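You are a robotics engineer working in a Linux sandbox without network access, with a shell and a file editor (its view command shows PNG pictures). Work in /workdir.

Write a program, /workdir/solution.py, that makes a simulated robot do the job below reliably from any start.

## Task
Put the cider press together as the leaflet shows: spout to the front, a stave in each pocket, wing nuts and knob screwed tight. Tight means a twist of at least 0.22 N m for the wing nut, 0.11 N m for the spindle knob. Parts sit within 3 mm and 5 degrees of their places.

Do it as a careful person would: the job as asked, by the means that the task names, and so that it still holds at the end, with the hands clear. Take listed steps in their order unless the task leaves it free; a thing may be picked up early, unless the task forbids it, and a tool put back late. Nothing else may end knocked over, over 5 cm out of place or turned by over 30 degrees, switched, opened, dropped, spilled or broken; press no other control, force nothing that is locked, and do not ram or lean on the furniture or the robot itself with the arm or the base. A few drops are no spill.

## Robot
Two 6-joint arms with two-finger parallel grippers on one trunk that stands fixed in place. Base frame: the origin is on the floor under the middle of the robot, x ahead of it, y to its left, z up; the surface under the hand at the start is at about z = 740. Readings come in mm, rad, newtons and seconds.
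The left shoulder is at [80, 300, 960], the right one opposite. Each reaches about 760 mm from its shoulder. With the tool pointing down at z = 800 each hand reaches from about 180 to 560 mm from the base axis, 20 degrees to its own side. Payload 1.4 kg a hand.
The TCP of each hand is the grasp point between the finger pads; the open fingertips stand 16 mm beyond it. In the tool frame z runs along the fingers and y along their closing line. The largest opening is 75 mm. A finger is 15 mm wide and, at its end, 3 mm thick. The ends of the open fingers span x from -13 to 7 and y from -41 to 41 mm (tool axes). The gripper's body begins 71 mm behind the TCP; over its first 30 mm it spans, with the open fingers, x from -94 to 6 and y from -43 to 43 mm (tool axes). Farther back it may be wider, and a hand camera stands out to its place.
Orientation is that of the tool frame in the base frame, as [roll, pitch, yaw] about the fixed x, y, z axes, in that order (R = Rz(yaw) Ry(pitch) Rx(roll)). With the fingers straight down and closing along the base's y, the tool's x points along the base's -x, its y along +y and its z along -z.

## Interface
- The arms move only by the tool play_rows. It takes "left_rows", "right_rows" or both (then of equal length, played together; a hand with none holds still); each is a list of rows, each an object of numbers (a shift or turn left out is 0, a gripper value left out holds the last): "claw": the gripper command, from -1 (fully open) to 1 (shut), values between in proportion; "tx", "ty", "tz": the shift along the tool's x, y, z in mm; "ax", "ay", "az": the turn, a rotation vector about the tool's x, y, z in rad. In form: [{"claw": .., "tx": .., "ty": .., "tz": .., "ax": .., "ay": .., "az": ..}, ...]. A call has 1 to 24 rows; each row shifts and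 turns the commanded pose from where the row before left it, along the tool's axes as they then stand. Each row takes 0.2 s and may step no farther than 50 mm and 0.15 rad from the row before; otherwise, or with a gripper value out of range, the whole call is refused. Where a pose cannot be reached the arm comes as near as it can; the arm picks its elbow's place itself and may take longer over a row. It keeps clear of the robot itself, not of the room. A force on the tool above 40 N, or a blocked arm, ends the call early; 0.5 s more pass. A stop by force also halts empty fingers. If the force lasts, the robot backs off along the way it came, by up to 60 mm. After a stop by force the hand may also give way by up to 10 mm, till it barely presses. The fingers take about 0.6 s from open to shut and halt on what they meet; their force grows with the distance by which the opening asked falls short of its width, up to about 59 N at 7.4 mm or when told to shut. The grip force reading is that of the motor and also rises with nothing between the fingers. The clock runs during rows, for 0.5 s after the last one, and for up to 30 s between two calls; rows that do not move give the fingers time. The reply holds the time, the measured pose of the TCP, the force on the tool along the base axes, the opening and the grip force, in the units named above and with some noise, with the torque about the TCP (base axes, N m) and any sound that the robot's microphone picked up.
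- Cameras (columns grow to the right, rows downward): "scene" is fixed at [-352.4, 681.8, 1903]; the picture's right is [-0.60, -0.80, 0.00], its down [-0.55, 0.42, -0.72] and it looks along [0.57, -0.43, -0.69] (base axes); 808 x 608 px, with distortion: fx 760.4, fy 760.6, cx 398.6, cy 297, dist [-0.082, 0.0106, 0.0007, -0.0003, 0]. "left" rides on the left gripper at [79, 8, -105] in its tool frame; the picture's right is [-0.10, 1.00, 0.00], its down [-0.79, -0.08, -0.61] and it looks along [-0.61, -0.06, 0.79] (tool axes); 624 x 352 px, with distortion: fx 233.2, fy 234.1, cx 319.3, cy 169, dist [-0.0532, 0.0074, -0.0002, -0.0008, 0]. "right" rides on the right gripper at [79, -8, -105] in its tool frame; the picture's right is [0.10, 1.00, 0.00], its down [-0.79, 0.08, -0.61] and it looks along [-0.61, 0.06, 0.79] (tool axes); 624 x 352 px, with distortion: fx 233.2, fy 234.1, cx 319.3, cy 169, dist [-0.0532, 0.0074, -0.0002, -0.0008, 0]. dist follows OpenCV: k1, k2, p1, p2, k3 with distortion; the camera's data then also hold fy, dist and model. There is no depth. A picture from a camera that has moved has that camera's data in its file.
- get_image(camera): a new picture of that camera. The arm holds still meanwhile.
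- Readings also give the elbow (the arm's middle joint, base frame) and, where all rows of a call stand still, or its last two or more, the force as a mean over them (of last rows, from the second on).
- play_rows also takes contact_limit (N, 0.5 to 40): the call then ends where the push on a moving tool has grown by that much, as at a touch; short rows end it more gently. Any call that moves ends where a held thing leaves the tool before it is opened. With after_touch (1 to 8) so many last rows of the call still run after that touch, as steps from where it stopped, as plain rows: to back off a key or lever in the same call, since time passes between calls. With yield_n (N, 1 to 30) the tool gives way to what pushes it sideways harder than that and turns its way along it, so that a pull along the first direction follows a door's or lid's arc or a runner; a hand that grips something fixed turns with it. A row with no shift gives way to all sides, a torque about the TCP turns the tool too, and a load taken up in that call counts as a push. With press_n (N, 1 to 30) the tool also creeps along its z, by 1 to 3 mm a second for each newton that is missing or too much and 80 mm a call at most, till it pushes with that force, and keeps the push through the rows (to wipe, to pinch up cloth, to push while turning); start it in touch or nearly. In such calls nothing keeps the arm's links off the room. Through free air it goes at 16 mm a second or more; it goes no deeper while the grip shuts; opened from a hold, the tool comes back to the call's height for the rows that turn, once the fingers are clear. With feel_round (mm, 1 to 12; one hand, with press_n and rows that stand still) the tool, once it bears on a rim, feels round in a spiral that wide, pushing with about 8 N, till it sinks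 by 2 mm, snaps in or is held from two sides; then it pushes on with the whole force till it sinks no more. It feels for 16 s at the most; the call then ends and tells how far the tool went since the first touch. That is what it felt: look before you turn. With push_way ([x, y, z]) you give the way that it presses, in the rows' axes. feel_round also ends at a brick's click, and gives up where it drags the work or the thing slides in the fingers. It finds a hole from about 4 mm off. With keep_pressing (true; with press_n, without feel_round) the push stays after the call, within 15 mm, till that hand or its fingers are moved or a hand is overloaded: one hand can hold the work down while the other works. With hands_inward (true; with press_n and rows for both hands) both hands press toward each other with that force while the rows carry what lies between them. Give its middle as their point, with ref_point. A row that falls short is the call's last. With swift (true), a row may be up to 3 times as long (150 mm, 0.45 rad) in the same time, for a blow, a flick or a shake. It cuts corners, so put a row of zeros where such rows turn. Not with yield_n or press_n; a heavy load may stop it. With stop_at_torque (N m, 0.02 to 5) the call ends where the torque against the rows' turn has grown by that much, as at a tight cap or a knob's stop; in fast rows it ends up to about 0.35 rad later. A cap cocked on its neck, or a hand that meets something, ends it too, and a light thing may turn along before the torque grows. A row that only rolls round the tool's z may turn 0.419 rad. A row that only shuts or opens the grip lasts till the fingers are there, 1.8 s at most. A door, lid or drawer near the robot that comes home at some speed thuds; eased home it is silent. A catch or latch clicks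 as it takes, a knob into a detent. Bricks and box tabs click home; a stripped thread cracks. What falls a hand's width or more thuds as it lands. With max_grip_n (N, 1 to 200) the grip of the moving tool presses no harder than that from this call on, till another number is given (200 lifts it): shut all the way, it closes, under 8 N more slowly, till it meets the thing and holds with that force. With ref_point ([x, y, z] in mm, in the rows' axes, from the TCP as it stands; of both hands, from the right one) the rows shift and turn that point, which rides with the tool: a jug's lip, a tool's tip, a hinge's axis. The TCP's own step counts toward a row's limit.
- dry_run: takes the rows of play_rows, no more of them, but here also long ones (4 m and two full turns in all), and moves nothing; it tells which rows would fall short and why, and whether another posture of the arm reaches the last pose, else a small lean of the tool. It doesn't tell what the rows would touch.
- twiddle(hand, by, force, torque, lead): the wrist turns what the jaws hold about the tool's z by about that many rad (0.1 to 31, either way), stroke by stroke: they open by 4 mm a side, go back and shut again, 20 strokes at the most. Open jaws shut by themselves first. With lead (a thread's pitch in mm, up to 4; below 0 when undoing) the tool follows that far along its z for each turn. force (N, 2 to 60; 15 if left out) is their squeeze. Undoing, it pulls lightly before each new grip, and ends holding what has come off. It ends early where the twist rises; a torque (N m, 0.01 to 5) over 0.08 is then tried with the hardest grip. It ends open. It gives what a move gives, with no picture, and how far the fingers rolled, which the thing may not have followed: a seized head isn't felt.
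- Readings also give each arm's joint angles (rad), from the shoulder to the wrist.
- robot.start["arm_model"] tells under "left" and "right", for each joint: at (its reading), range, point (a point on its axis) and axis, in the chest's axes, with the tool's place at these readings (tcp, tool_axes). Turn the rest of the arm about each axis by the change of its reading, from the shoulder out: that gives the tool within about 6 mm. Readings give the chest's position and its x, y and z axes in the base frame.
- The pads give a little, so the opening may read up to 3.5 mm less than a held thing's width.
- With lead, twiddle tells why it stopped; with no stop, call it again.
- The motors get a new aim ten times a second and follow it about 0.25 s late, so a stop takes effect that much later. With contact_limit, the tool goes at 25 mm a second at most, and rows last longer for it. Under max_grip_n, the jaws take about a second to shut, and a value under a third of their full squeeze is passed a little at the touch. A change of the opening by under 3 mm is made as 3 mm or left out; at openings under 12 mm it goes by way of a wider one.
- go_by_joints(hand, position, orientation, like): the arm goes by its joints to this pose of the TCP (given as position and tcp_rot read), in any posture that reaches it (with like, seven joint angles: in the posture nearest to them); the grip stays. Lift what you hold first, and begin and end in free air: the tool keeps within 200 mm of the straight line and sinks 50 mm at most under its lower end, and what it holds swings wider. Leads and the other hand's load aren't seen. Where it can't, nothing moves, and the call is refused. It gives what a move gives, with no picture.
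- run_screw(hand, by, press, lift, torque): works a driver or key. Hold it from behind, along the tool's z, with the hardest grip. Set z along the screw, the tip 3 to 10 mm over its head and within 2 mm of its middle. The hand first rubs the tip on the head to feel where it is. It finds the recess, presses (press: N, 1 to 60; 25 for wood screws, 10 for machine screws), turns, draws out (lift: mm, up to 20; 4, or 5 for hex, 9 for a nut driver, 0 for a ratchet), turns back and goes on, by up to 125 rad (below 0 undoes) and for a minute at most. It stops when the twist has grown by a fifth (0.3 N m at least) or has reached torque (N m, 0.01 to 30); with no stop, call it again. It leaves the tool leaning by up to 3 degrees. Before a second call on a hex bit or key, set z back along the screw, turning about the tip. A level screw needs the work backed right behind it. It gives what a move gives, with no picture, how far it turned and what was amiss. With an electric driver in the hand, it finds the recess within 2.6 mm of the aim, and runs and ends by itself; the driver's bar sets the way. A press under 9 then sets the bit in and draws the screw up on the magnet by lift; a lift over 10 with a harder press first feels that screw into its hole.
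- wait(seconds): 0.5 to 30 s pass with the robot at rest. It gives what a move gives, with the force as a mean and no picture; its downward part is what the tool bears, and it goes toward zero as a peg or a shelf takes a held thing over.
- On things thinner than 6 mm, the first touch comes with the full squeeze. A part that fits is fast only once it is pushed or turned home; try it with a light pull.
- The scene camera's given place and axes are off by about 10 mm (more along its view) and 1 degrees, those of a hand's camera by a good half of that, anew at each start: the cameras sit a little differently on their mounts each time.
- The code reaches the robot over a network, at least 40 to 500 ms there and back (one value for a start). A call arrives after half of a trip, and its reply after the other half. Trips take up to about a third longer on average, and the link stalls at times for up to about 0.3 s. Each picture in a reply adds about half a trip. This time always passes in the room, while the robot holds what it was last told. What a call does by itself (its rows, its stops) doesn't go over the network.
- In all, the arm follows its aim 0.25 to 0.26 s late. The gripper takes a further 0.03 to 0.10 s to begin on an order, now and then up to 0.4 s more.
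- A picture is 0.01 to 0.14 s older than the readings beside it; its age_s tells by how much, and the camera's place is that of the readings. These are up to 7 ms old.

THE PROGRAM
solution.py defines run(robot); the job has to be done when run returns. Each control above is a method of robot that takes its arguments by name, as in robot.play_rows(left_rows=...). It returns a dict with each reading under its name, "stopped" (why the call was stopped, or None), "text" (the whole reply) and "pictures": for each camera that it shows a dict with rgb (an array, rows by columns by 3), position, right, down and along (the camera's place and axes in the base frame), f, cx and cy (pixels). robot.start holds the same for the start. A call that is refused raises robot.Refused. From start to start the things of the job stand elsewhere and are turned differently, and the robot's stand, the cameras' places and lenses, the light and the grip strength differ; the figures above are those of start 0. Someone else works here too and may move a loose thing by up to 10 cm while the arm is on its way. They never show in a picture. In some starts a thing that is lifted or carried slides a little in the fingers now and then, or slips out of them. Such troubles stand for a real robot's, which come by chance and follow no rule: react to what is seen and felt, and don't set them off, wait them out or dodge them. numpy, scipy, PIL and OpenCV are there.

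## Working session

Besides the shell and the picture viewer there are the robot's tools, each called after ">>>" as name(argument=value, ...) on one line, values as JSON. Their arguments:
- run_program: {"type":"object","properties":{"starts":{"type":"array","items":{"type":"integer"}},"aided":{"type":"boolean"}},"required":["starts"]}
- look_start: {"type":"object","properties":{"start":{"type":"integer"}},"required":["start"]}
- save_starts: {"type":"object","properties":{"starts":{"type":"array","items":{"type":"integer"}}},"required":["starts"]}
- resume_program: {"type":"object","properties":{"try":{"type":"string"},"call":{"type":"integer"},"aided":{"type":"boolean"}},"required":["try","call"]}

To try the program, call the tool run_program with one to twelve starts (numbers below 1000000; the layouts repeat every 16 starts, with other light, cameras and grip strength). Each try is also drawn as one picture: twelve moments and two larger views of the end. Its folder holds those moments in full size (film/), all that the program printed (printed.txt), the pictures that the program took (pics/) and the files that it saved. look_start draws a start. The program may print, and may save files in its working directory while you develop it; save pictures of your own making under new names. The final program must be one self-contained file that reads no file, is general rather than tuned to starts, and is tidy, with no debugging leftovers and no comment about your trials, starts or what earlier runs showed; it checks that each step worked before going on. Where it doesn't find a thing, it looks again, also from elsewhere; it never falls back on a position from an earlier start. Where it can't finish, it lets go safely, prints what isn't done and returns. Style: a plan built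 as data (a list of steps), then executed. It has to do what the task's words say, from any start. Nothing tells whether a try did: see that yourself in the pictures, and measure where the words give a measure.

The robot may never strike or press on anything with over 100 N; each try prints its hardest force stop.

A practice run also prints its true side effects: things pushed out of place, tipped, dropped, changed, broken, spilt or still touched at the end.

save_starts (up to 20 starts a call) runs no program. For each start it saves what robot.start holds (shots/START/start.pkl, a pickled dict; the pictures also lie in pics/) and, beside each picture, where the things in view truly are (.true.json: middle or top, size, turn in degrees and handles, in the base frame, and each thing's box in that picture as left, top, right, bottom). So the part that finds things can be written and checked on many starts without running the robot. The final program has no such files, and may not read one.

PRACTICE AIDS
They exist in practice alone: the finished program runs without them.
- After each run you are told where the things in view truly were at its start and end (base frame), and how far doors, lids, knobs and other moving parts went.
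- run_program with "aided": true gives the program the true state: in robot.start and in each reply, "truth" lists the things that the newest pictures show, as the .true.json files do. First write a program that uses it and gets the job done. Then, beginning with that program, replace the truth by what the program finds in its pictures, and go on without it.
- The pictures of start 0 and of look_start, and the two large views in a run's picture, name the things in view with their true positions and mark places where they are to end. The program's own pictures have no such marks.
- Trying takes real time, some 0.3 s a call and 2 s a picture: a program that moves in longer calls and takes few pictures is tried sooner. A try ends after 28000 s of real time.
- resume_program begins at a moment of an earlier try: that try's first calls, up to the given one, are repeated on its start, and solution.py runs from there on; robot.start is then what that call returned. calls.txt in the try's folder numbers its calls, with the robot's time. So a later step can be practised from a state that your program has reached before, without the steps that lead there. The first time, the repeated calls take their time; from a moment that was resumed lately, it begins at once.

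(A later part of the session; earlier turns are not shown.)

```bash
cd /workdir; cat src/f_belief.py src/g_colour.py src/h_sight.py
```

```text
# ---------------------------------------------------------------- what is believed to be where

# An arm's errors: joint offsets, sag of joints 2 to 5 per N m, play of joints 1 and 5, shift and lean of its foot.
ERROR_MEAN = np.r_[np.zeros(6), np.array([0.03, 0.03, 0.45, 0.45, -0.08, -0.05]) * DEG, 0, 0, 0, 0, -0.5 * DEG]
ERROR_DOUBT = np.r_[np.array([1, 1.3, 1.3, 2.5, 2.5, 2.5, 0.04, 0.08, 0.25, 0.3, 0.06, 0.05]) * DEG,
                    20, 20, 20, 0.7 * DEG, 0.7 * DEG]
LINK_WEIGHTS = ((1, (0, 0, 130), 14.7), (2, (-55, 0, 130), 9.8), (3, (0, 0, 40), 3.9), (4, (0, 0, 20), 3.9),
                (5, (10, 0, 75), 6.9))
UNEXPLAINED = spread(0.55, 0.14)
FIT_FLOOR, FIT_TRUST = spread(0.12, 0.12), 0.2


class Belief:
    """A Kalman filter over the arms' errors and a tree of poses: hands, cameras and things.

    Each pose is kept in its parent's frame, with its error as a small step in its own axes.
    """

    def __init__(self):
        self.cov, self.slots = np.zeros((0, 0)), {}
        self.local, self.parent, self.tools = {}, {}, {}
        self.errors = {hand: ERROR_MEAN.copy() for hand in HANDS}
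        self.play = {hand: np.zeros(6) for hand in HANDS}
        self.weights = dict(WEIGHTS)
        self.joints, self.opening = {}, {}
        self.table, self.table_tints = np.array([(200.0, 900.0), (-600.0, 700.0)]), {}

    def begin(self, reply, scene):
        for hand in HANDS:
            self.grow(hand + " errors", np.diag(ERROR_DOUBT ** 2))
            self.add(hand, None, np.eye(4), UNEXPLAINED)
            self.add(hand + " camera", hand, camera_mount(hand), spread((3, 3.3, 7), 0.35))
            self.joints[hand] = joints_for(hand, tool_read(reply, hand))
        self.read(reply)
        for hand in HANDS:
            self.pin(hand, None, tool_read(reply, hand), spread(3, 1000))
        axes, _, back = np.linalg.svd(np.c_[scene["right"], scene["down"], scene["along"]])
        self.add("scene camera", None, frame(axes @ back, scene["position"]), spread((8, 8, 16), 0.9))

    def grow(self, name, cov):
        old = len(self.cov)
        self.slots.setdefault(name, slice(old, old + len(cov)))
        self.cov = np.pad(self.cov, (0, max(0, self.slots[name].stop - old)))
        self.cov[self.slots[name]] = self.cov[:, self.slots[name]] = 0
        self.cov[self.slots[name], self.slots[name]] = cov

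    def add(self, name, parent, local, cov):
        self.grow(name, cov)
        self.parent[name], self.local[name] = parent, local

    def forget(self, name):
        for child in self.children(name):
            self.hang(child, None)
        self.local.pop(name, None)
        self.parent.pop(name, None)

    def things(self):
        return [name for name in self.local if kind_of(name) in SHAPES]

    def children(self, parent):
        return [name for name in self.things() if self.parent[name] == parent]

    def read(self, reply):
        """Take in the readings; the farther an arm went, the less of its unexplained error is left."""
        for hand in HANDS:
            joints, slot = joints_for(hand, tool_read(reply, hand)), self.slots[hand]
            went = joints - self.joints[hand]
            kept = math.exp(-length(went) / 0.25 - 0.15 * min(length(went) / 0.008, 1))
            self.local[hand] = step_of(six_of(self.local[hand]) * kept)
            self.cov[slot] *= kept
            self.cov[:, slot] *= kept
            self.cov[slot, slot] += (1 - kept ** 2) * UNEXPLAINED
            self.play[hand] = np.clip(self.play[hand] + went / (0.1 * DEG), -1, 1)
            self.joints[hand], self.opening[hand] = joints, reply[hand + "_grip_width"]
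        self.tools = {}

    def load(self, hand):
        """The weight that a hand carries, and where it acts in the tool's frame."""
        for name in self.children(hand):
            return self.weights[kind_of(name)], apply(self.local[name], shape_of(name).middle * UP * 0.8)
        return 0.0, np.zeros(3)

    def joint_terms(self, hand, joints):
        """How the first twelve errors turn the joints (6 by 12)."""
        frames = links(hand, joints)
        weight, centre = self.load(hand)
        twists, torques = joint_twists(frames), np.zeros(6)
        for link, centre, weight in (*LINK_WEIGHTS, (6, centre, weight)):
            x, y, _ = apply(frames[link], centre)
            torques[:link + 1] += weight / 1000 * (x * twists[4] - y * twists[3] - twists[2])[:link + 1]
        return np.c_[np.eye(6), np.diag(torques)[:, 1:5], np.diag(self.play[hand])[:, [0, 4]]]

    def foot(self, hand):
        errors, at = self.errors[hand], shift(*shoulder(hand))
        return at @ step_of(np.r_[errors[12:], 0]) @ inv(at)

    def arm(self, hand):
        """The true frames of an arm's links and tool, and how the tool moves with the arm's errors."""
        if hand not in self.tools:
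            terms, foot = self.joint_terms(hand, self.joints[hand]), self.foot(hand)
            frames = [foot @ f for f in links(hand, self.joints[hand] + terms @ self.errors[hand][:12])]
            self.tools[hand] = frames, np.c_[joint_twists(frames) @ terms, adjoint(shift(*shoulder(hand)))[:, :5]]
        return self.tools[hand]

    def joints_to_read(self, hand, poses):
        """Roughly what the joints read when the tool truly is at a pose, or at each of many."""
        terms = self.joint_terms(hand, self.joints[hand])
        return joints_for(hand, inv(self.foot(hand)) @ poses @ inv(self.local[hand])) - terms @ self.errors[hand][:12]

    def links_at(self, hand, joints):
        """Roughly the true frames of the links at other readings."""
        terms, foot = self.joint_terms(hand, self.joints[hand]), self.foot(hand)
        return [foot @ f for f in links(hand, joints + terms @ self.errors[hand][:12])]

    def reading_for(self, hand, pose):
        """What the tool reads when it truly is at a pose."""
        true = joints_for(hand, inv(self.foot(hand)) @ pose @ inv(self.local[hand]))
        joints = true - self.errors[hand][:6]
        return links(hand, true - self.joint_terms(hand, joints) @ self.errors[hand][:12])[-1]

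    def pose(self, name):
        if name is None:
            return np.eye(4)
        return (self.arm(name)[0][-1] if name in HANDS else self.pose(self.parent[name])) @ self.local[name]

    def slopes(self, name):
        """How a pose moves, as a twist in the base frame, with each number of the state."""
        if name is None:
            return np.zeros((6, len(self.cov)))
        out = self.slopes(self.parent[name])
        out[:, self.slots[name]] += adjoint(self.pose(name))
        if name in HANDS:
            out[:, self.slots[name + " errors"]] = self.arm(name)[1]
        return out

    def relation(self, name, origin):
        """A pose in the frame of another, how it moves with the state, and its covariance."""
        pose = self.pose(name)
        slopes = adjoint(inv(pose)) @ (self.slopes(name) - self.slopes(origin))
        return inv(self.pose(origin)) @ pose, slopes, slopes @ self.cov @ slopes.T

    def learn(self, slopes, info, pull):
        """The Kalman update, for a measurement given by its information and its pull."""
        gain = self.cov @ slopes.T @ np.linalg.inv(np.eye(6) + info @ slopes @ self.cov @ slopes.T)
        change = gain @ pull
        self.cov -= gain @ info @ slopes @ self.cov
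        self.cov = (self.cov + self.cov.T) / 2
        for name in self.local:
            self.local[name] = self.local[name] @ step_of(change[self.slots[name]])
        for hand in HANDS:
            if hand in self.local:
                self.errors[hand] += change[self.slots[hand + " errors"]]
        self.tools = {}

    def pin(self, name, origin, measured, cov):
        """Learn that a pose, in the frame of another, is about as given."""
        pose, slopes, _ = self.relation(name, origin)
        info = np.linalg.inv(cov)
        self.learn(slopes, info, info @ six_of(inv(pose) @ measured))

    def accept(self, fit, slopes, cov):
        floor = FIT_TRUST * np.linalg.inv(np.eye(6) + FIT_TRUST * fit.info @ FIT_FLOOR)
        pull = (fit.info + np.linalg.inv(cov + spread(0.02, 0.01))) @ fit.offset
        self.learn(slopes, floor @ fit.info, floor @ pull)

    def hang(self, name, parent):
        """From now on a thing rides with another parent."""
        pose, slopes, cov = self.relation(name, parent)
        slot, row = self.slots[name], slopes @ self.cov
        self.cov[slot], self.cov[:, slot] = row, row.T
        self.cov[slot, slot] = cov
        self.parent[name], self.local[name], self.tools = parent, pose, {}

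    def loosen(self, name, cov, axes=None):
        """A thing may have moved in its parent's frame; cov is in its own axes, or in those of the pose given."""
        if axes is not None:
            into = adjoint(inv(self.pose(name)) @ axes)
            cov = into @ cov @ into.T
        self.cov[self.slots[name], self.slots[name]] += cov

    def shapes(self, camera=None):
        """Every thing and every piece of the robot with its pose, as a camera would see them."""
        out = {name: (shape_of(name), self.pose(name)) for name in self.things()}
        out["trunk"] = TRUNK, np.eye(4)
        for hand in HANDS:
            own = camera == hand + " camera"
            out[hand] = gripper_shape(round(self.opening[hand]), 1.0 if own else 2.0), self.pose(hand)
            if not own:
                out.update({(hand, link): (shape, self.arm(hand)[0][link]) for link, shape in LIMBS.items()})
        back = inv(self.pose(camera))
        return {name: (shape, back @ pose) for name, (shape, pose) in out.items()}
# ---------------------------------------------------------------- colours

# Each stuff's tints beside those of the table top: their mean, their scatter and their correlations.
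COLOURS = {
    "table": ((-0.0, -0.0, 0.0), (0.01, 0.012, 0.11), (-0.06, -0.21, 0.21)),
    "paper": ((-0.023, 0.094, 0.226), (0.027, 0.027, 0.178), (-0.69, -0.52, 0.63)),
    "red": ((0.88, 0.043, -1.296), (0.224, 0.043, 0.509), (-0.18, -0.76, 0.24)),
    "green": ((-0.3, -0.121, -0.729), (0.071, 0.035, 0.166), (0.51, 0.11, 0.42)),
    "oak": ((0.245, -0.292, -0.451), (0.045, 0.064, 0.25), (-0.78, -0.52, 0.53)),
    "pine": ((0.126, -0.189, -0.335), (0.03, 0.044, 0.278), (-0.77, -0.54, 0.37)),
    "brass": ((0.162, -0.518, -0.469), (0.057, 0.217, 0.254), (-0.86, -0.66, 0.57)),
    "steel": ((-0.034, 0.083, -0.143), (0.028, 0.048, 0.246), (-0.82, -0.61, 0.78)),
    "black": ((-0.015, 0.065, -1.141), (0.026, 0.063, 0.241), (-0.7, -0.21, 0.14))}
STUFFS = tuple(COLOURS)
ALIKE = {"oak": ("pine", 0.4), "pine": ("oak", 0.4), "steel": ("paper", 0.7), "paper": ("steel", 0.7),
         "brass": ("pine", 0.3), "black": ("steel", 0.3)}


def tints(rgb):
    """Red and blue against green, and brightness, as logarithms."""
    logs = np.log(np.asarray(rgb, np.float32) + 8)
    return np.stack([logs[..., 0] - logs[..., 1], logs[..., 2] - logs[..., 1], logs[..., 1]], -1)


def stuff_chances(tint):
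    """For each stuff, how likely each pixel shows it."""
    like = {}
    for name, (mean, scatter, (a, b, c)) in COLOURS.items():
        root = np.linalg.cholesky(np.array([[1, a, b], [a, 1, c], [b, c, 1]]) * np.outer(scatter, scatter))
        white = np.linalg.inv(root)
        far = cv2.transform(cv2.transform(tint, np.c_[white, -white @ mean]) ** 2, np.ones((1, 3)))
        like[name] = (1 + far / 4) ** -3.5 / float(np.linalg.det(root))
    total = sum(like.values())
    return np.array([(like[name] + (like[ALIKE[name][0]] * ALIKE[name][1] if name in ALIKE else 0)) / total
                     for name in STUFFS])


def paint(picture, items, corner=(0, 0), size=None):
    """What shapes, each with its pose in the camera's frame, put into each pixel: a stuff's number, or -1."""
    canvas, faces = np.full((picture.size if size is None else size)[::-1], -1, np.int16), []
    for shape, pose in items:
        points, eye = apply(pose, shape.points), inv(pose)[:3, 3]
        pixels = np.rint((picture.project(points) - corner) * 8).astype(np.int32)
        sights = eye - shape.face_middles
        far = np.linalg.norm(sights, axis=1)
        faces += [(far[k], pixels[shape.faces[k]], STUFFS.index(shape.stuffs[k]))
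                  for k in np.flatnonzero((sights * shape.face_normals).sum(1) > 0)
                  if points[shape.faces[k], 2].min() > 5]
    for _, corners, stuff in sorted(faces, key=lambda face: -face[0]):
        cv2.fillConvexPoly(canvas, corners, stuff, cv2.LINE_8, 3)
    return canvas
# ---------------------------------------------------------------- seeing and finding things

FLAT = spread((12, 12, 0.15), (0.1, 0.1, 12))
# How things may lie: their pose over the spot they rest on, the period of their yaw, and the doubt about the pose.
RESTS = {kind: [(np.eye(4), period * DEG, FLAT)] for kind, period in dict(
    base=0, pan=360, wheel=90, hoop=0, plate=0, knob=0, nut=180, rack=360, rest=180, cradle=180, stave=180,
    washer=0).items()}
RESTS["leaflet"] = [(np.eye(4), 0, spread((12, 12, 2), (0.5, 1, 12)))]
RESTS["nut"].append((shift(0, 5, 9.4) @ turn(0, PI / 2), 2 * PI, spread((12, 2, 12), (30, 12, 30))))
RESTS["yoke"] = [(shift(z=4), PI, spread((12, 12, 6), (8, 3, 12))),
                 (shift(-31, 0, 24) @ turn(1, PI / 2), 2 * PI, spread((10, 12, 12), (12, 6, 6)))]
# These stand about square to the robot.
SQUARE_YAWS = {"base": degrees(-10, 10, 10), "leaflet": degrees(-24, 24, 6)}


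@functools.lru_cache(None)
def sought_shape(kind):
    """A thing as it is sought: with what it holds, and the leaflet with the bare table at its foot."""
    pieces = list(SHAPES[kind].pieces)
    for name, pose in CONTENTS.get(kind, {}).items():
        pieces += [(apply(pose, points), faces, stuff) for points, faces, stuff in shape_of(name).pieces]
    if kind == "leaflet":
        pieces.append(block((-45, -2), (-205, 205), (-1, 0), "table"))
    return Shape(pieces, SHAPES[kind].marks)


class View:
    """A picture from one camera, by which the belief is corrected and in which things are sought."""

    def __init__(self, belief, camera, data):
        self.belief, self.camera, self.picture, self.fits = belief, camera + " camera", Picture(data), {}
        self.robot = [item for name, item in belief.shapes(self.camera).items() if name not in belief.things()]

    def others(self, *names):
        back = inv(self.belief.pose(self.camera))
        return self.robot + [(shape_of(name), back @ self.belief.pose(name))
                             for name in self.belief.things() if name not in names]

    def fit_mount(self, hand):
        """Learn where the camera sits from its own wide open gripper."""
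        pose, slopes, cov = self.belief.relation(hand, self.camera)
        fit = best_fit(self.picture, gripper_wire(hand), pose, cov, tries=8000, keep=6)
        if fit.support > 0.6:
            self.belief.accept(fit, slopes, cov)
        return fit.support > 0.6

    def match(self, name, least=0.45, reach=None):
        """Fit one thing near where it is believed to be, and learn from the fit if it holds."""
        pose, slopes, cov = self.belief.relation(name, self.camera)
        if reach:
            fit = Fit(self.picture, shape_of(name), pose, cov, self.others(name), reach=reach)
        else:
            fit = best_fit(self.picture, shape_of(name), pose, cov, self.others(name))
        fit.good = fit.seen >= 8 and fit.support > least + 1.5 / fit.seen and fit.surprise < 30
        if fit.good:
            self.belief.accept(fit, slopes, cov)
        self.fits[name] = fit
        return fit.good

    def size_of(self, name):
        """How large a thing stands in the picture, in pixels."""
        points = apply(inv(self.belief.pose(self.camera)) @ self.belief.pose(name), shape_of(name).cloud())
        pixels = self.picture.project(points)
        pixels = pixels[self.picture.shows(pixels) & (points[:, 2] > 20)]
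        return length(np.ptp(pixels, axis=0)) if len(pixels) else 0.0

    def correct(self, wanted=(), skip=(), most=4):
        """Match the largest of the things in view, and then the wanted ones."""
        sizes = {name: self.size_of(name) for name in self.belief.things()
                 if name not in (*wanted, *skip, "leaflet")}
        for name in sorted(sizes, key=sizes.get, reverse=True)[:most + 3]:
            if most and sizes[name] > 25:
                most -= self.match(name)
        for name in wanted:
            self.match(name)

    def ground(self, area, height, step):
        """A level grid over an area: its points, their pixels, and which of them the picture shows."""
        grid = np.stack(np.meshgrid(*(np.arange(*span, step) for span in area), [height], indexing="ij"), -1)[:, :, 0]
        points = apply(inv(self.belief.pose(self.camera)), grid)
        pixels = self.picture.project(points)
        return grid, pixels, self.picture.shows(pixels) & (points[..., 2] > 20)

    def hidden(self):
        return cv2.dilate((paint(self.picture, self.robot) >= 0).astype(np.uint8), np.ones((5, 5))) > 0

    def tint(self):
        """Each pixel's tints beside those of the table top around it."""
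        tint = tints(cv2.GaussianBlur(self.picture.rgb, (0, 0), 0.6))
        _, pixels, shown = self.ground(self.belief.table * 0.8 + self.belief.table.mean(1)[:, None] * 0.2, TABLE, 4)
        columns, rows = pixels[shown].astype(int).T
        if self.camera not in self.belief.table_tints:
            seen = tint[rows, columns][~self.hidden[rows, columns]]
            middle = np.median(seen, 0)
            self.belief.table_tints[self.camera] = np.median(seen[np.abs(seen - middle)[:, :2].max(1) < 0.06], 0)
        tint -= self.belief.table_tints[self.camera]
        bare = np.zeros(tint.shape[:2], np.float32)
        bare[rows, columns] = 1
        small, local = tint[::6, ::6], 0
        bare = (cv2.dilate(bare, np.ones((9, 9))) * ~self.hidden)[::6, ::6]
        for width in (16, 8):
            weight = (bare * np.exp(-0.5 * (((small - local) / np.float32((0.025, 0.03, 0.25))) ** 2).sum(2)))[..., None]
            local = (cv2.GaussianBlur(small * weight, (0, 0), width) + 0.01 * local) / (
                cv2.GaussianBlur(weight, (0, 0), width)[..., None] + 0.01)
        return tint - cv2.resize(local, self.picture.size)

    def chances(self):
        return stuff_chances(self.tint)

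    def find_table(self):
        """Learn how far the table top reaches."""
        grid, pixels, shown = self.ground(((100, 1300), (-1000, 1100)), TABLE, 10)
        top = cv2.morphologyEx(((sample(self.chances[0], pixels) > 0.5) & shown).astype(np.uint8), cv2.MORPH_OPEN,
                               np.ones((4, 4)))
        _, labels, stats, _ = cv2.connectedComponentsWithStats(top)
        inner = np.unique(labels[(np.abs(grid[..., :2] - (550, 50)) < (200, 450)).all(2)])
        points = grid[np.isin(labels, inner[inner > 0])]
        self.belief.table = np.percentile(points[:, :2], (0.3, 99.7), axis=0).T

    def over_table(self):
        """Which pixels have the table top behind them and no piece of the robot in front."""
        camera, (width, height) = self.belief.pose(self.camera), self.picture.size
        rays = self.picture.rays(np.mgrid[1.5:height:4, 1.5:width:4][::-1].transpose(1, 2, 0)) @ camera[:3, :3].T
        spots = camera[:2, 3] + rays[:, :2] * ((TABLE - camera[2, 3]) / np.minimum(rays[:, 2], -1e-3))[:, None]
        inside = (np.abs(spots - self.belief.table.mean(1)) < np.ptp(self.belief.table, axis=1) / 2).all(1)
        inside = cv2.resize(inside.reshape(len(np.arange(1.5, height, 4)), -1).astype(np.uint8), (width, height))
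        return (inside > 0) & ~self.hidden

    def evidence(self, *names):
        """For each stuff, how much each pixel speaks for a further thing of it; and which pixels lie open."""
        known = paint(self.picture, self.others(*names)[len(self.robot):])
        known = cv2.dilate(known, np.ones((3, 3)))
        explained = np.take_along_axis(self.chances, np.maximum(known, 0)[None], 0)
        speaks = np.where(known >= 0, np.maximum(self.chances - explained, 0),
                          1.5 * self.chances - 0.5 * self.chances[0] - 0.5)
        return (speaks * self.over_table).astype(np.float32), (known < 0) & self.over_table

    def slide(self, shape, pose, evidence, reach):
        """The best level shift of a pose by colour, within reach: its worth, the pose, and the open pixels on it."""
        speaks, free = evidence
        camera = self.belief.pose(self.camera)
        seen = inv(camera) @ pose
        middle = apply(seen, shape.middle)
        margin = math.ceil(reach * self.picture.focal[0] / max(middle[2], 50))
        pixels = self.picture.project(apply(seen, shape.points))
        low = np.clip(pixels.min(0), -margin, self.picture.size).astype(int)
        size = np.clip(pixels.max(0) + 2, 0, self.picture.size + margin).astype(int) - low
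        if size.min() < 2:
            return -np.inf, pose, 0, 0
        canvas = paint(self.picture, [(shape, seen)], low, size)
        cut = np.float32([[1, 0, margin - low[0]], [0, 1, margin - low[1]]])
        worth = np.zeros((2 * margin + 1,) * 2)
        for stuff in set(map(STUFFS.index, shape.stuffs)):
            window = cv2.warpAffine(speaks[stuff], cut, size + 2 * margin, flags=cv2.INTER_NEAREST)
            worth += cv2.matchTemplate(window, (canvas == stuff).astype(np.float32), cv2.TM_CCORR)
        best = np.array(np.unravel_index(worth.argmax(), worth.shape)[::-1])
        cut[:, 2] -= best
        open_ = cv2.warpAffine(free.astype(np.uint8), cut, size, flags=cv2.INTER_NEAREST)[canvas >= 0].sum()
        ray = camera[:3, :3] @ self.picture.rays(self.picture.project(middle) + best - margin)[0]
        was = apply(pose, shape.middle)
        now = camera[:3, 3] + ray * (was[2] - camera[2, 3]) / min(ray[2], -0.05)
        return worth.max(), shift(*(now - was)) @ pose, open_, (canvas >= 0).sum()

    def spots(self, shape, evidence, area, height, most):
        """Where in an area the most of a shape's colours lie."""
        step = shape.radius / 8
        grid, pixels, shown = self.ground(area, height, step)
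        main = STUFFS.index(shape.stuffs[0])
        mass = cv2.GaussianBlur(np.maximum(sample(evidence[0][main], pixels), 0) * shown, (0, 0), 3.5)
        out = []
        while len(out) < most and mass.max() > 0.03:
            out.append(grid.reshape(-1, 3)[mass.argmax()])
            mass[np.linalg.norm(grid - out[-1], axis=2) < shape.radius] = 0
        return out

    def seek(self, name, area=None, floor=TABLE):
        """Search the picture for a thing by its colours and edges; if it is found, the belief takes it in."""
        kind, belief = kind_of(name), self.belief
        shape, group = sought_shape(kind), (name, *CONTENTS.get(kind, ()))
        evidence, rough = self.evidence(*group), []
        for spot in self.spots(shape, evidence, belief.table if area is None else area, floor + shape.middle[2] / 2, 4):
            for rest, period, doubt in RESTS[kind]:
                for yaw in SQUARE_YAWS.get(kind, np.arange(0, period - 0.01, 12 * DEG) if period else [0]):
                    pose = stand(0, 0, floor, yaw) @ rest
                    pose[:2, 3] += spot[:2] - apply(pose, shape.middle)[:2]
                    rough.append((*self.slide(shape, pose, evidence, 0.7 * shape.radius + 5)[:2], doubt))
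        found, tried, back, others = [], [], inv(belief.pose(self.camera)), self.others(*group)
        for _, pose, doubt in sorted(rough, key=lambda item: -item[0]):
            if len(tried) < 5 and all(far > 10 or angle > 0.1 for far, angle in (gap(pose, p) for p in tried)):
                tried.append(pose)
                pose = self.slide(shape, pose, evidence, 0.2 * shape.radius)[1]
                fit = best_fit(self.picture, shape, back @ pose, doubt * 0.25, others, 1500, 2)
                pose = inv(back) @ fit.pose
                worth, _, open_, whole = self.slide(shape, pose, evidence, 0)
                colour = worth / max(open_, 0.45 * whole, 1)
                if colour > 0.3 and fit.support > 0.45 and colour + fit.support > 1:
                    found.append((worth * fit.support, pose, doubt))
        if not found:
            return False
        _, pose, doubt = max(found, key=lambda item: item[0])
        belief.add(name, None, pose, doubt)
        belief.loosen(name, spread((200, 200, 0), 0), shift(*pose[:3, 3]))
        for child, pose in CONTENTS.get(kind, {}).items():
            belief.add(child, name, pose, spread((0.6, 0.6, 0.3), (0.5, 0.5, 1)))
        for member in group:
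            self.match(member, 0.35, 1.2)
        return True
```

```bash
cd /workdir; cat src/i_grips.py src/j_plan.py src/k_paths.py
```

```text
# ---------------------------------------------------------------- grips and room

# The tool's pose in a thing's frame, the thing's width there, the opening before and after, a rating, and within
# how many degrees the pads square the thing (0 if they do not).
Grip = collections.namedtuple("Grip", "pose width opening cost square")
SQUARED = {10: 0.35, 32: 0.6, 33.6: 0.5, 25.5: 0.7, 7: 1.5, 3: 1.5}
PAD = np.array([-2.0, 0.0, 8.0])
ALONG, ACROSS, ALL_ROUND = (0, PI), (PI / 2, -PI / 2), degrees(0, 345, 15)
FAR = 40.0


def pinches(point, headings, width, spare, cost=0.0, tilts=(-20, 75), back=0.0, poses=(np.eye(4),), askew=(0,)):
    """Grips with the pads on a point, or that far back from it, at every tilt about the closing line.

    Askew ones meet the thing's faces at an angle, which gives some more reach.
    """
    return [Grip(pose @ stand(*point, heading) @ turn(0, lean * DEG) @ tool_pose((0, 0, 0), 0, tilt)
                 @ shift(*-PAD - back * UP), width, width + spare + abs(lean) / 4,
                 cost + min(abs(tilt - 0.3), 1) + (6 + abs(lean) / 4 if lean else 0), SQUARED.get(width, 0))
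            for pose in poses for heading in headings for lean in askew for tilt in degrees(*tilts, 10 if lean else 5)]


def hand_points(opening):
    """Points on the fingers and the gripper's body, for one opening or many, and the room each point needs."""
    fingers, body = finger_points(0.0), GRIPPER_BODY.cloud(13)
    points = np.r_[fingers, body]
    apart = np.r_[np.sign(np.arange(len(fingers)) // 2 % 2 - 0.5), np.zeros(len(body))][:, None] * (0, 0.5, 0)
    return points + np.asarray(opening)[..., None, None] * apart, np.interp(points[:, 2], (-62, -10), (5, 0.5))


@functools.lru_cache(None)
def grips_on(kind):
    """Every way to hold a kind of thing that keeps the rest of the hand off it."""
    rim, half = turn(2, ALL_ROUND), turn(2, np.array(ALONG))
    grips = {
        "pan": lambda: pinches((78.5, 0, 15), ACROSS, 3, 11, 0, (-20, 55), poses=turn(2, degrees(0, 350, 10))),
        "stave": lambda: [
            *pinches((0, 0, 87), ACROSS, 10, 12), *pinches((0, 0, 88), ALONG, 32, 9, 1),
            *pinches((0, 0, 93), ACROSS, 10, 8, 2, back=3), *pinches((0, 0, 94), ALONG, 32, 6, 3, back=3),
            *pinches((0, 7, 93), ACROSS, 10, 8, 2.5, back=3, poses=half)],
        "hoop": lambda: [*pinches((60.2, 0, 17), ACROSS, 13.7, 9, 0, (0, 55), poses=rim),
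                         *pinches((60.2, 0, 15), [PI / 2], 13.7, 9, 0, (20, 50), poses=rim, askew=(12, 24)),
                         *pinches((60.2, 0, 15), [-PI / 2], 13.7, 9, 0, (20, 50), poses=rim, askew=(-12, -24))],
        "plate": lambda: [*pinches((0, 0, 88), ALL_ROUND, 29.6, 14, 0, (0, 70)),
                          *pinches((0, 0, 93), degrees(0, 352.5, 7.5), 29.6, 14, 3, (70, 80), 3)],
        "yoke": lambda: [
            *(grip for y in (0, 35, 65, 90) for grip in pinches((0, y, 33), ACROSS, 33.6, 14, (y / 30) ** 2,
                                                                poses=half[:1 + (y > 0)])),
            *pinches((0, 0, 55), degrees(30, 330, 60), 26.8, 12, 1.5, (10, 75)),
            *pinches((0, 0, 89), ALONG, 9.6, 14, 4, (10, 110)), *pinches((0, 0, 7), ALONG, 14.4, 14, 6, (-150, -90)),
            *pinches((0, 0, 7), ALONG, 14.4, 14, 6, (90, 150)),
            *pinches((0, 0, 0), ALONG, 25.5, 14, 3, (-20, 60), poses=[
                shift(4 * side, y, 31) @ turn(1, side * PI / 2) @ turn(2, PI / 2) for side in (-1, 1) for y in (-32, 32)])],
        "washer": lambda: pinches((0, 0, 1), ALL_ROUND, 25, 9, 0, (0, 70), 4),
        "nut": lambda: [*pinches((0, 0, 12), ALONG, 18.8, 10), *pinches((0, 0, 17), ACROSS, 45, 12, 1.5, (-110, 110), 3.5)],
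        "wheel": lambda: [*pinches((30, 0, 7), ALONG, 7, 11, 0, (0, 65), 4, rim[::6]),
                          *pinches((48, 0, 7), ACROSS, 11.5, 11, 1, (0, 65), 4, rim),
                          *pinches((48, 0, 7), [PI / 2], 11.5, 11, 0, (20, 50), 4, rim, (12, 24)),
                          *pinches((48, 0, 7), [-PI / 2], 11.5, 11, 0, (20, 50), 4, rim, (-12, -24))],
        "knob": lambda: pinches((0, 0, 12), ALL_ROUND, 26, 12, 0, (0, 70))}[kind]()
    kept = []
    for grip in grips:
        (shut, _), (wide, need) = hand_points(grip.width), hand_points(grip.opening)
        stem = LIMBS[5].cloud(13) - WRIST_TO_TCP
        if min((SHAPES[kind].distances(apply(grip.pose, points)) - room).min()
               for points, room in ((shut, -3.5), (wide, need), (stem, 6))) > 0:
            kept.append(grip)
    return kept


def way_out(tools):
    """The direction in which open fingers leave a thing: backward and up, square to the closing line."""
    closing = tools[..., :3, 1]
    return unit(UP - closing * closing[..., 2:] - tools[..., :3, 2])


class Room:
    """What one arm has to keep clear of: the furniture, the things, the robot itself."""

    def __init__(self, belief, hand, without=(), other_arm=True, more=()):
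        self.belief, self.hand = belief, hand
        (front, back), (right, left) = belief.table
        furniture = [((front - 25, back), (right, left + 25), (TABLE - 100, TABLE)),
                     ((back, back + 200), (right, left), (TABLE, 2000)), ((0, back), (right - 200, right), (TABLE, 2000))]
        items = [(boxes("table", ranges), np.eye(4)) for ranges in furniture] + [(TRUNK, np.eye(4)), *more]
        items += [(shape_of(name), belief.pose(name)) for name in belief.things()
                  if name not in without and belief.parent[name] != hand]
        if other_arm:
            items += arm_shapes(belief.arm(OTHER[hand])[0], belief.opening[OTHER[hand]])
        self.items = []
        for shape, pose in items:
            corners = apply(pose, shape.points)
            self.items.append((shape, inv(pose), corners.min(0) - FAR, corners.max(0) + FAR))

    def distances(self, points):
        """How far each point is from everything, up to FAR."""
        flat = points.reshape(-1, 3)
        out, (x, y, z) = np.full(len(flat), FAR), np.ascontiguousarray(flat.T)
        for shape, back, low, high in self.items:
            near = np.flatnonzero((z < high[2]) & (y > low[1]) & (y < high[1]) & (x > low[0]) & (x < high[0])
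                                  & (z > low[2]))
            if len(near):
                out[near] = np.minimum(out[near], shape.distances(apply(back, flat[near])))
        return out.reshape(points.shape[:-1])

    def clearance(self, tools, opening, held=None):
        """The room left round the arm, and round the points of a held thing, with the tool at each pose."""
        frames = self.belief.links_at(self.hand, self.belief.joints_to_read(self.hand, tools))
        points, need = hand_points(opening)
        parts = [(apply(tools, points), need), (apply(tools, LIMBS[5].cloud(13) - WRIST_TO_TCP), 4),
                 (apply(frames[3], LIMBS[3].cloud(22)), 10), (apply(frames[2], LIMBS[2].cloud(28)), 12)]
        if held is not None:
            parts.append((apply(tools, held), 2))
        return np.min([(self.distances(points) - need).min(-1) for points, need in parts], 0)


def arm_shapes(frames, opening):
    return [(gripper_shape(round(opening), 2.0), frames[-1])] + [(shape, frames[link]) for link, shape in LIMBS.items()]
# ---------------------------------------------------------------- planning transfers

# Where a thing is let go: on what, its pose there, the height from which it comes straight down to that pose,
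# how far it then still falls, how far it must be turnable in the grip, a rating, and whether that is its seat.
Place = collections.namedtuple("Place", "parent pose rise drop twist cost final", defaults=(0.0, 0.0, 0.0, False))
Transfer = collections.namedtuple("Transfer", "hand grip place cost")
LEAST_ROOM = 0.05
BACK_OFF = 50.0
REGRASP_COST = 9.0
# How things may be set down on the table on their way, besides upright.
LYING = {"nut": shift(0, 5, 9.4) @ turn(0, PI / 2), "yoke": shift(-31, 0, 17) @ turn(1, PI / 2),
         "stave": shift(-50, 0, 5) @ turn(1, PI / 2)}


def table_places(belief, name):
    """Free places on the table where a thing can be set down and taken anew."""
    shape, room = shape_of(name), Room(belief, "left", [name], False)
    (front, back), (right, left) = belief.table
    rests = [np.eye(4)] if kind_of(name) != "stave" else []
    if kind_of(name) in LYING and lean_of(belief.pose(name)) > 0.7:
        rests.append(LYING[kind_of(name)])
    spots = np.array([(x, y, TABLE) for x in np.arange(front + 60, min(back - 60, 700), 35)
                      for y in np.arange(max(right + 80, -520), min(left - 80, 520), 35)])
    room.items = room.items[4:]
    free = room.distances(spots[:, None] + [(r * math.cos(a), r * math.sin(a), 10) for a in degrees(0, 330, 30)
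                                            for r in (0, 0.5 * shape.radius, 0.6 * shape.radius + 30)]).min(1)
    worth = np.where(free > 5, free - 0.1 * np.abs(spots[:, 0] - 380), -np.inf)
    places = []
    for _ in range(12):
        spot = spots[worth.argmax()]
        worth[np.linalg.norm(spots - spot, axis=1) < 110] = -np.inf
        for rest, yaw in itertools.product(rests, degrees(0, 340, 20)):
            pose = stand(*spot, yaw) @ rest
            points = apply(pose, shape.cloud(12))
            clear = room.distances(points).min()
            if clear > 15 and points[:, 0].min() > front + 15:
                far = length(spot - belief.pose(name)[:3, 3])
                places.append(Place(None, pose, 25.0, cost=(FAR - clear) / 12 + far / 400))
    return places


class Transfers:
    """The search for a hand and a grip that take a thing to one of its places, by way of others if need be."""

    def __init__(self, belief, name, goals, rise, more=(), barred=(), held=None):
        self.belief, self.name, self.goals, self.held = belief, name, list(goals), held
        self.grips = list(grips_on(kind_of(name)))
        self.rooms = [Room(belief, hand, [name], False, more) for hand in HANDS]
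        self.places, self.barred = [Place(None, belief.pose(name), rise)], barred

    def stations(self, places, grips):
        """The tool's poses at places with grips (arrays that broadcast): shut on the thing, and open."""
        rise, twist = (np.array([getattr(p, field) for p in places.flat]).reshape(places.shape)
                       for field in ("rise", "twist"))
        poses = np.array([(self.belief.pose(p.parent) @ p.pose) for p in places.flat]).reshape(places.shape + (4, 4))
        tools = poses @ grips
        shut = [tools, moved(tools, rise[..., None] * UP), moved(tools, rise[..., None] * UP / 2)]
        if twist.any():
            tools = poses @ turn(2, -twist) @ grips
            shut.append(tools)
        return poses, shut, [moved(tools, far * way_out(tools)) for far in (BACK_OFF, 0, 10, 25)]

    def rough_costs(self, places):
        """The cost of each hand and grip at each place, from reach alone."""
        grips, costs = np.array([g.pose for g in self.grips]), []
        for place in places:
            _, shut, wide = self.stations(as_array([place]), grips)
            tools = np.array(shut[:2] + shut[3:] + wide[:1])
            camera = apply(shut[0], np.array([(98.0, 0, -90)]))[:, 0]
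            low = (camera[:, 2] < TABLE) & (camera[:, 0] > self.belief.table[0, 0])
            room = np.array([joint_room(self.belief.joints_to_read(hand, tools)).min(0) for hand in HANDS])
            costs.append(np.where((room > LEAST_ROOM) & ~low, 4 * np.maximum(1 - room / 0.3, 0) ** 2 + place.cost
                                  + [g.cost / 2 + 0.05 for g in self.grips], np.inf).ravel())
        return np.array(costs).reshape(len(places), 2 * len(grips))

    def clearances(self, rows, columns):
        """The room that a hand and grip (by column) have at a place (by row), coming and going."""
        out = np.zeros(len(rows))
        for side, room in enumerate(self.rooms):
            own = np.flatnonzero(columns // len(self.grips) == side)
            if len(own):
                grips = [self.grips[k % len(self.grips)] for k in columns[own]]
                poses, shut, wide = self.stations(as_array(self.places)[rows[own]], np.array([g.pose for g in grips]))
                width, opening = np.array([(g.width, g.opening) for g in grips]).T
                points, need = hand_points(opening)
                near = apply(np.linalg.inv(poses) @ np.array(wide[2:]), points)
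                past = shape_of(self.name).distances(near.reshape(-1, 3)).reshape(near.shape[:-1]) - need
                out[own] = np.min([room.clearance(np.array(shut), width).min(0), 3 * past.min((0, 2)),
                                   room.clearance(np.array(wide), opening).min(0)], 0)
        return out

    def search(self, vias=()):
        """The first transfer of the cheapest chain, or None.  Room is checked only where a chain would need it."""
        holder = self.belief.parent[self.name]
        if holder in HANDS:
            self.grips = self.grips * bool(vias) + [self.held._replace(pose=inv(self.belief.local[self.name]))]
        self.places = self.places[:1] + self.goals + list(vias)
        costs, rows = self.rough_costs(self.places), np.arange(len(self.places))
        costs[1 + len(self.goals):] += REGRASP_COST / 2
        checked, goals = np.isinf(costs), (rows > 0) & (rows <= len(self.goals))
        if holder in HANDS:
            costs[0], checked[0] = np.inf, True
            costs[0, (HANDS.index(holder) + 1) * len(self.grips) - 1] = 0.1
        for hand, pose in self.barred:
            gaps = np.array([gap(pose, grip.pose) for grip in self.grips])
            costs[0].reshape(2, -1)[HANDS.index(hand), (gaps < (12, 0.15)).all(1)] += 5
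        for attempt in range(150):
            weights = costs + 0.1 * attempt * ~checked
            (come, come_grips), (go, go_grips) = chain_costs(weights, rows == 0), chain_costs(weights, goals)
            if np.isinf(go[0]):
                return None
            chain, row = [], 0
            while not goals[row]:
                column = (weights[row] + go_grips).argmin()
                chain += [(row, column), ((weights[:, column] + go).argmin(), column)]
                row = chain[-1][0]
            if all(checked[entry] for entry in chain):
                side, k = divmod(chain[0][1], len(self.grips))
                return Transfer(HANDS[side], self.grips[k], self.places[chain[1][0]], go[0])
            through = weights + np.minimum(come[:, None] + go_grips, go[:, None] + come_grips)
            through[checked] = np.inf
            picks = {entry for entry in chain if not checked[entry]}
            for part in (rows[:1], rows[goals], rows[1 + len(self.goals):]):
                flat = through[part].ravel()
                near = np.flatnonzero(flat < go[0] + 3)
                picks |= {(part[k // costs.shape[1]], k % costs.shape[1]) for k in near[np.argsort(flat[near])[:40]]}
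            entries = tuple(np.array(list(picks)).T)
            clear = np.maximum(self.clearances(*entries), 1e-9)
            costs[entries] += np.where(clear > 1e-9, 4 / (1 + clear) + 1.5 * np.maximum(1 - clear / 10, 0), np.inf)
            checked[entries] = True
        return None


def chain_costs(weights, ends):
    """The cheapest chain of places (rows) and grips (columns) from each place and each grip to one of the ends."""
    places = np.where(ends, 0.0, np.inf)
    for _ in range(4):
        grips = (weights + places[:, None]).min(0)
        places = np.minimum(places, (weights + grips).min(1))
    return places, grips


def as_array(items):
    out = np.empty(len(items), object)
    for k, item in enumerate(items):
        out[k] = item
    return out
# ---------------------------------------------------------------- planning paths and views

REST = {hand: np.array([12 * SIDE[hand], -22, 100, 70, 0, 0]) * DEG for hand in HANDS}
PATH_ROOM = 18.0


def held_points(belief, hand):
    held = [apply(belief.local[name], shape_of(name).cloud(10)) for name in belief.children(hand)]
    return held[0] if held else None


def joint_line(hand, start, end, step):
    """Joint angles from one posture to another, so close that no piece of the hand moves farther than the step."""
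    ends = apply(links(hand, np.linspace(start, end, 7))[-1], np.array([(0, 0, 60.0), (150, 0, -100), (-150, 0, -100)]))
    count = np.linalg.norm(np.diff(ends, axis=0), axis=2).max() * 6 / step
    return np.linspace(start, end, max(math.ceil(count), 1) + 1)


def find_path(belief, hand, goal, opening, other_arm=True):
    """Postures (as read) through which the arm gets to a goal posture with room to spare, or None."""
    room, held, start = Room(belief, hand, (), other_arm), held_points(belief, hand), belief.joints[hand]

    def tools_at(joints):
        return belief.links_at(hand, joints)[-1] @ belief.local[hand]

    ends = tools_at(np.array([start, goal]))
    tight = room.clearance(ends, opening, held)
    if tight[1] < -1.5:
        return None

    def free(joints):
        tools = tools_at(joints)
        away = np.linalg.norm(tools[:, None, :3, 3] - ends[:, :3, 3], axis=2)
        need = np.minimum((np.minimum(tight, 6) - 2 + 0.2 * away).min(1), PATH_ROOM)
        return room.clearance(tools, opening, held) > need

    nodes = [REST[hand]]
    for joints, tool in zip((start, goal), ends):
        near = [moved(tool, far * way) for far in (45, 100, 170) for way in (UP, way_out(tool), -tool[:3, 2])]
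        near = belief.joints_to_read(hand, np.array(near)) + joints - belief.joints_to_read(hand, tool)
        tucked = [np.r_[q[0], REST[hand][1:4] * part + q[1:4] * (1 - part), q[4:]]
                  for q in (joints, near[3]) for part in (0.35, 0.7, 1)]
        nodes += [*near, *tucked]
    random = np.random.default_rng(0)
    for extra in (0, 60):
        pool = np.array(nodes)
        pool = np.r_[pool, pool[random.integers(len(pool), size=extra)] + random.normal(0, 0.25, (extra, 6))]
        pool = pool[joint_room(pool) > 0.02]
        pool = np.r_[[start, goal], pool[free(pool)]]
        lengths = np.linalg.norm((pool[:, None] - pool) * (1, 1, 0.8, 0.5, 0.4, 0.25), axis=2) + 0.05
        good = set()
        for _ in range(150):
            far, before = dijkstra(lengths, False, 0, True)
            if np.isinf(far[1]):
                break
            chain = [1]
            while chain[-1]:
                chain.append(before[chain[-1]])
            for a, b in zip(chain, chain[1:]):
                if (a, b) not in good and not free(joint_line(hand, pool[a], pool[b], 14)).all():
                    lengths[a, b] = lengths[b, a] = np.inf
                    break
                good.add((a, b))
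            else:
                return pool[chain[::-1]]
    return None


def view_worth(camera, points, blockers, unlike):
    """How well a camera sees the points: from near, from the side, and not as another camera does."""
    seen = apply(inv(camera), points)
    shown = (np.abs(seen[:, :2]) < seen[:, 2:] * (1.1, 0.65)).all(1)
    for shape, pose in blockers:
        back = inv(pose)
        shown[shown] = ~shape.hides(apply(back, camera[:3, 3]), apply(back, points[shown]))
    sight = points.mean(0) - camera[:3, 3]
    askew = 1.0 if unlike is None else 0.35 + length(np.cross(unit(sight * (1, 1, 0)), unit(unlike * (1, 1, 0))))
    return shown.mean() * 200 / length(sight) * askew * (0.6 + length(unit(sight)[:2]))


def find_views(belief, hand, points, unlike=None, keep_off=()):
    """Postures from which a hand's camera sees some points, the best first; None stands for staying put."""
    middle, mount = points.mean(0), belief.local[hand + " camera"]
    room = Room(belief, hand, (), True, keep_off)
    tools = []
    for heading, tilt, far, aside in itertools.product(degrees(-120, 120, 20), degrees(-30, 75, 15), (190, 250, 330),
                                                       (-0.5, 0, 0.5)):
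        tool = tool_pose((0, 0, 0), heading, tilt)
        tools.append(moved(tool, middle - apply(tool @ mount, far * unit(np.array([aside, -0.33, 1])))))
    tools = np.array(tools)
    tools = tools[joint_room(belief.joints_to_read(hand, tools)) > 0.1]
    hopes = np.array([view_worth(tool @ mount, middle[None], (), unlike) for tool in tools])
    tools = tools[np.argsort(-hopes * np.random.default_rng(0).uniform(0.6, 1, len(hopes)))[:260]]
    tools = np.r_[[belief.pose(hand)], tools]
    clear = room.clearance(tools, FULL_OPENING) > PATH_ROOM + 4
    blockers = [(shape_of(name), belief.pose(name)) for name in belief.things()
                if length(belief.pose(name)[:3, 3] - middle) < shape_of(name).radius + 200]
    blockers += arm_shapes(belief.arm(OTHER[hand])[0], belief.opening[OTHER[hand]])
    rated = []
    for k in np.flatnonzero(clear)[:45]:
        worth = view_worth(tools[k] @ mount, points, blockers + [(gripper_shape(round(FULL_OPENING), 2.0), tools[k])], unlike)
        rated.append((worth * (1 if k else 1.25), belief.joints_to_read(hand, tools[k]) if k else None))
    return [joints for worth, joints in sorted(rated, key=lambda item: -item[0]) if worth > 0]
```

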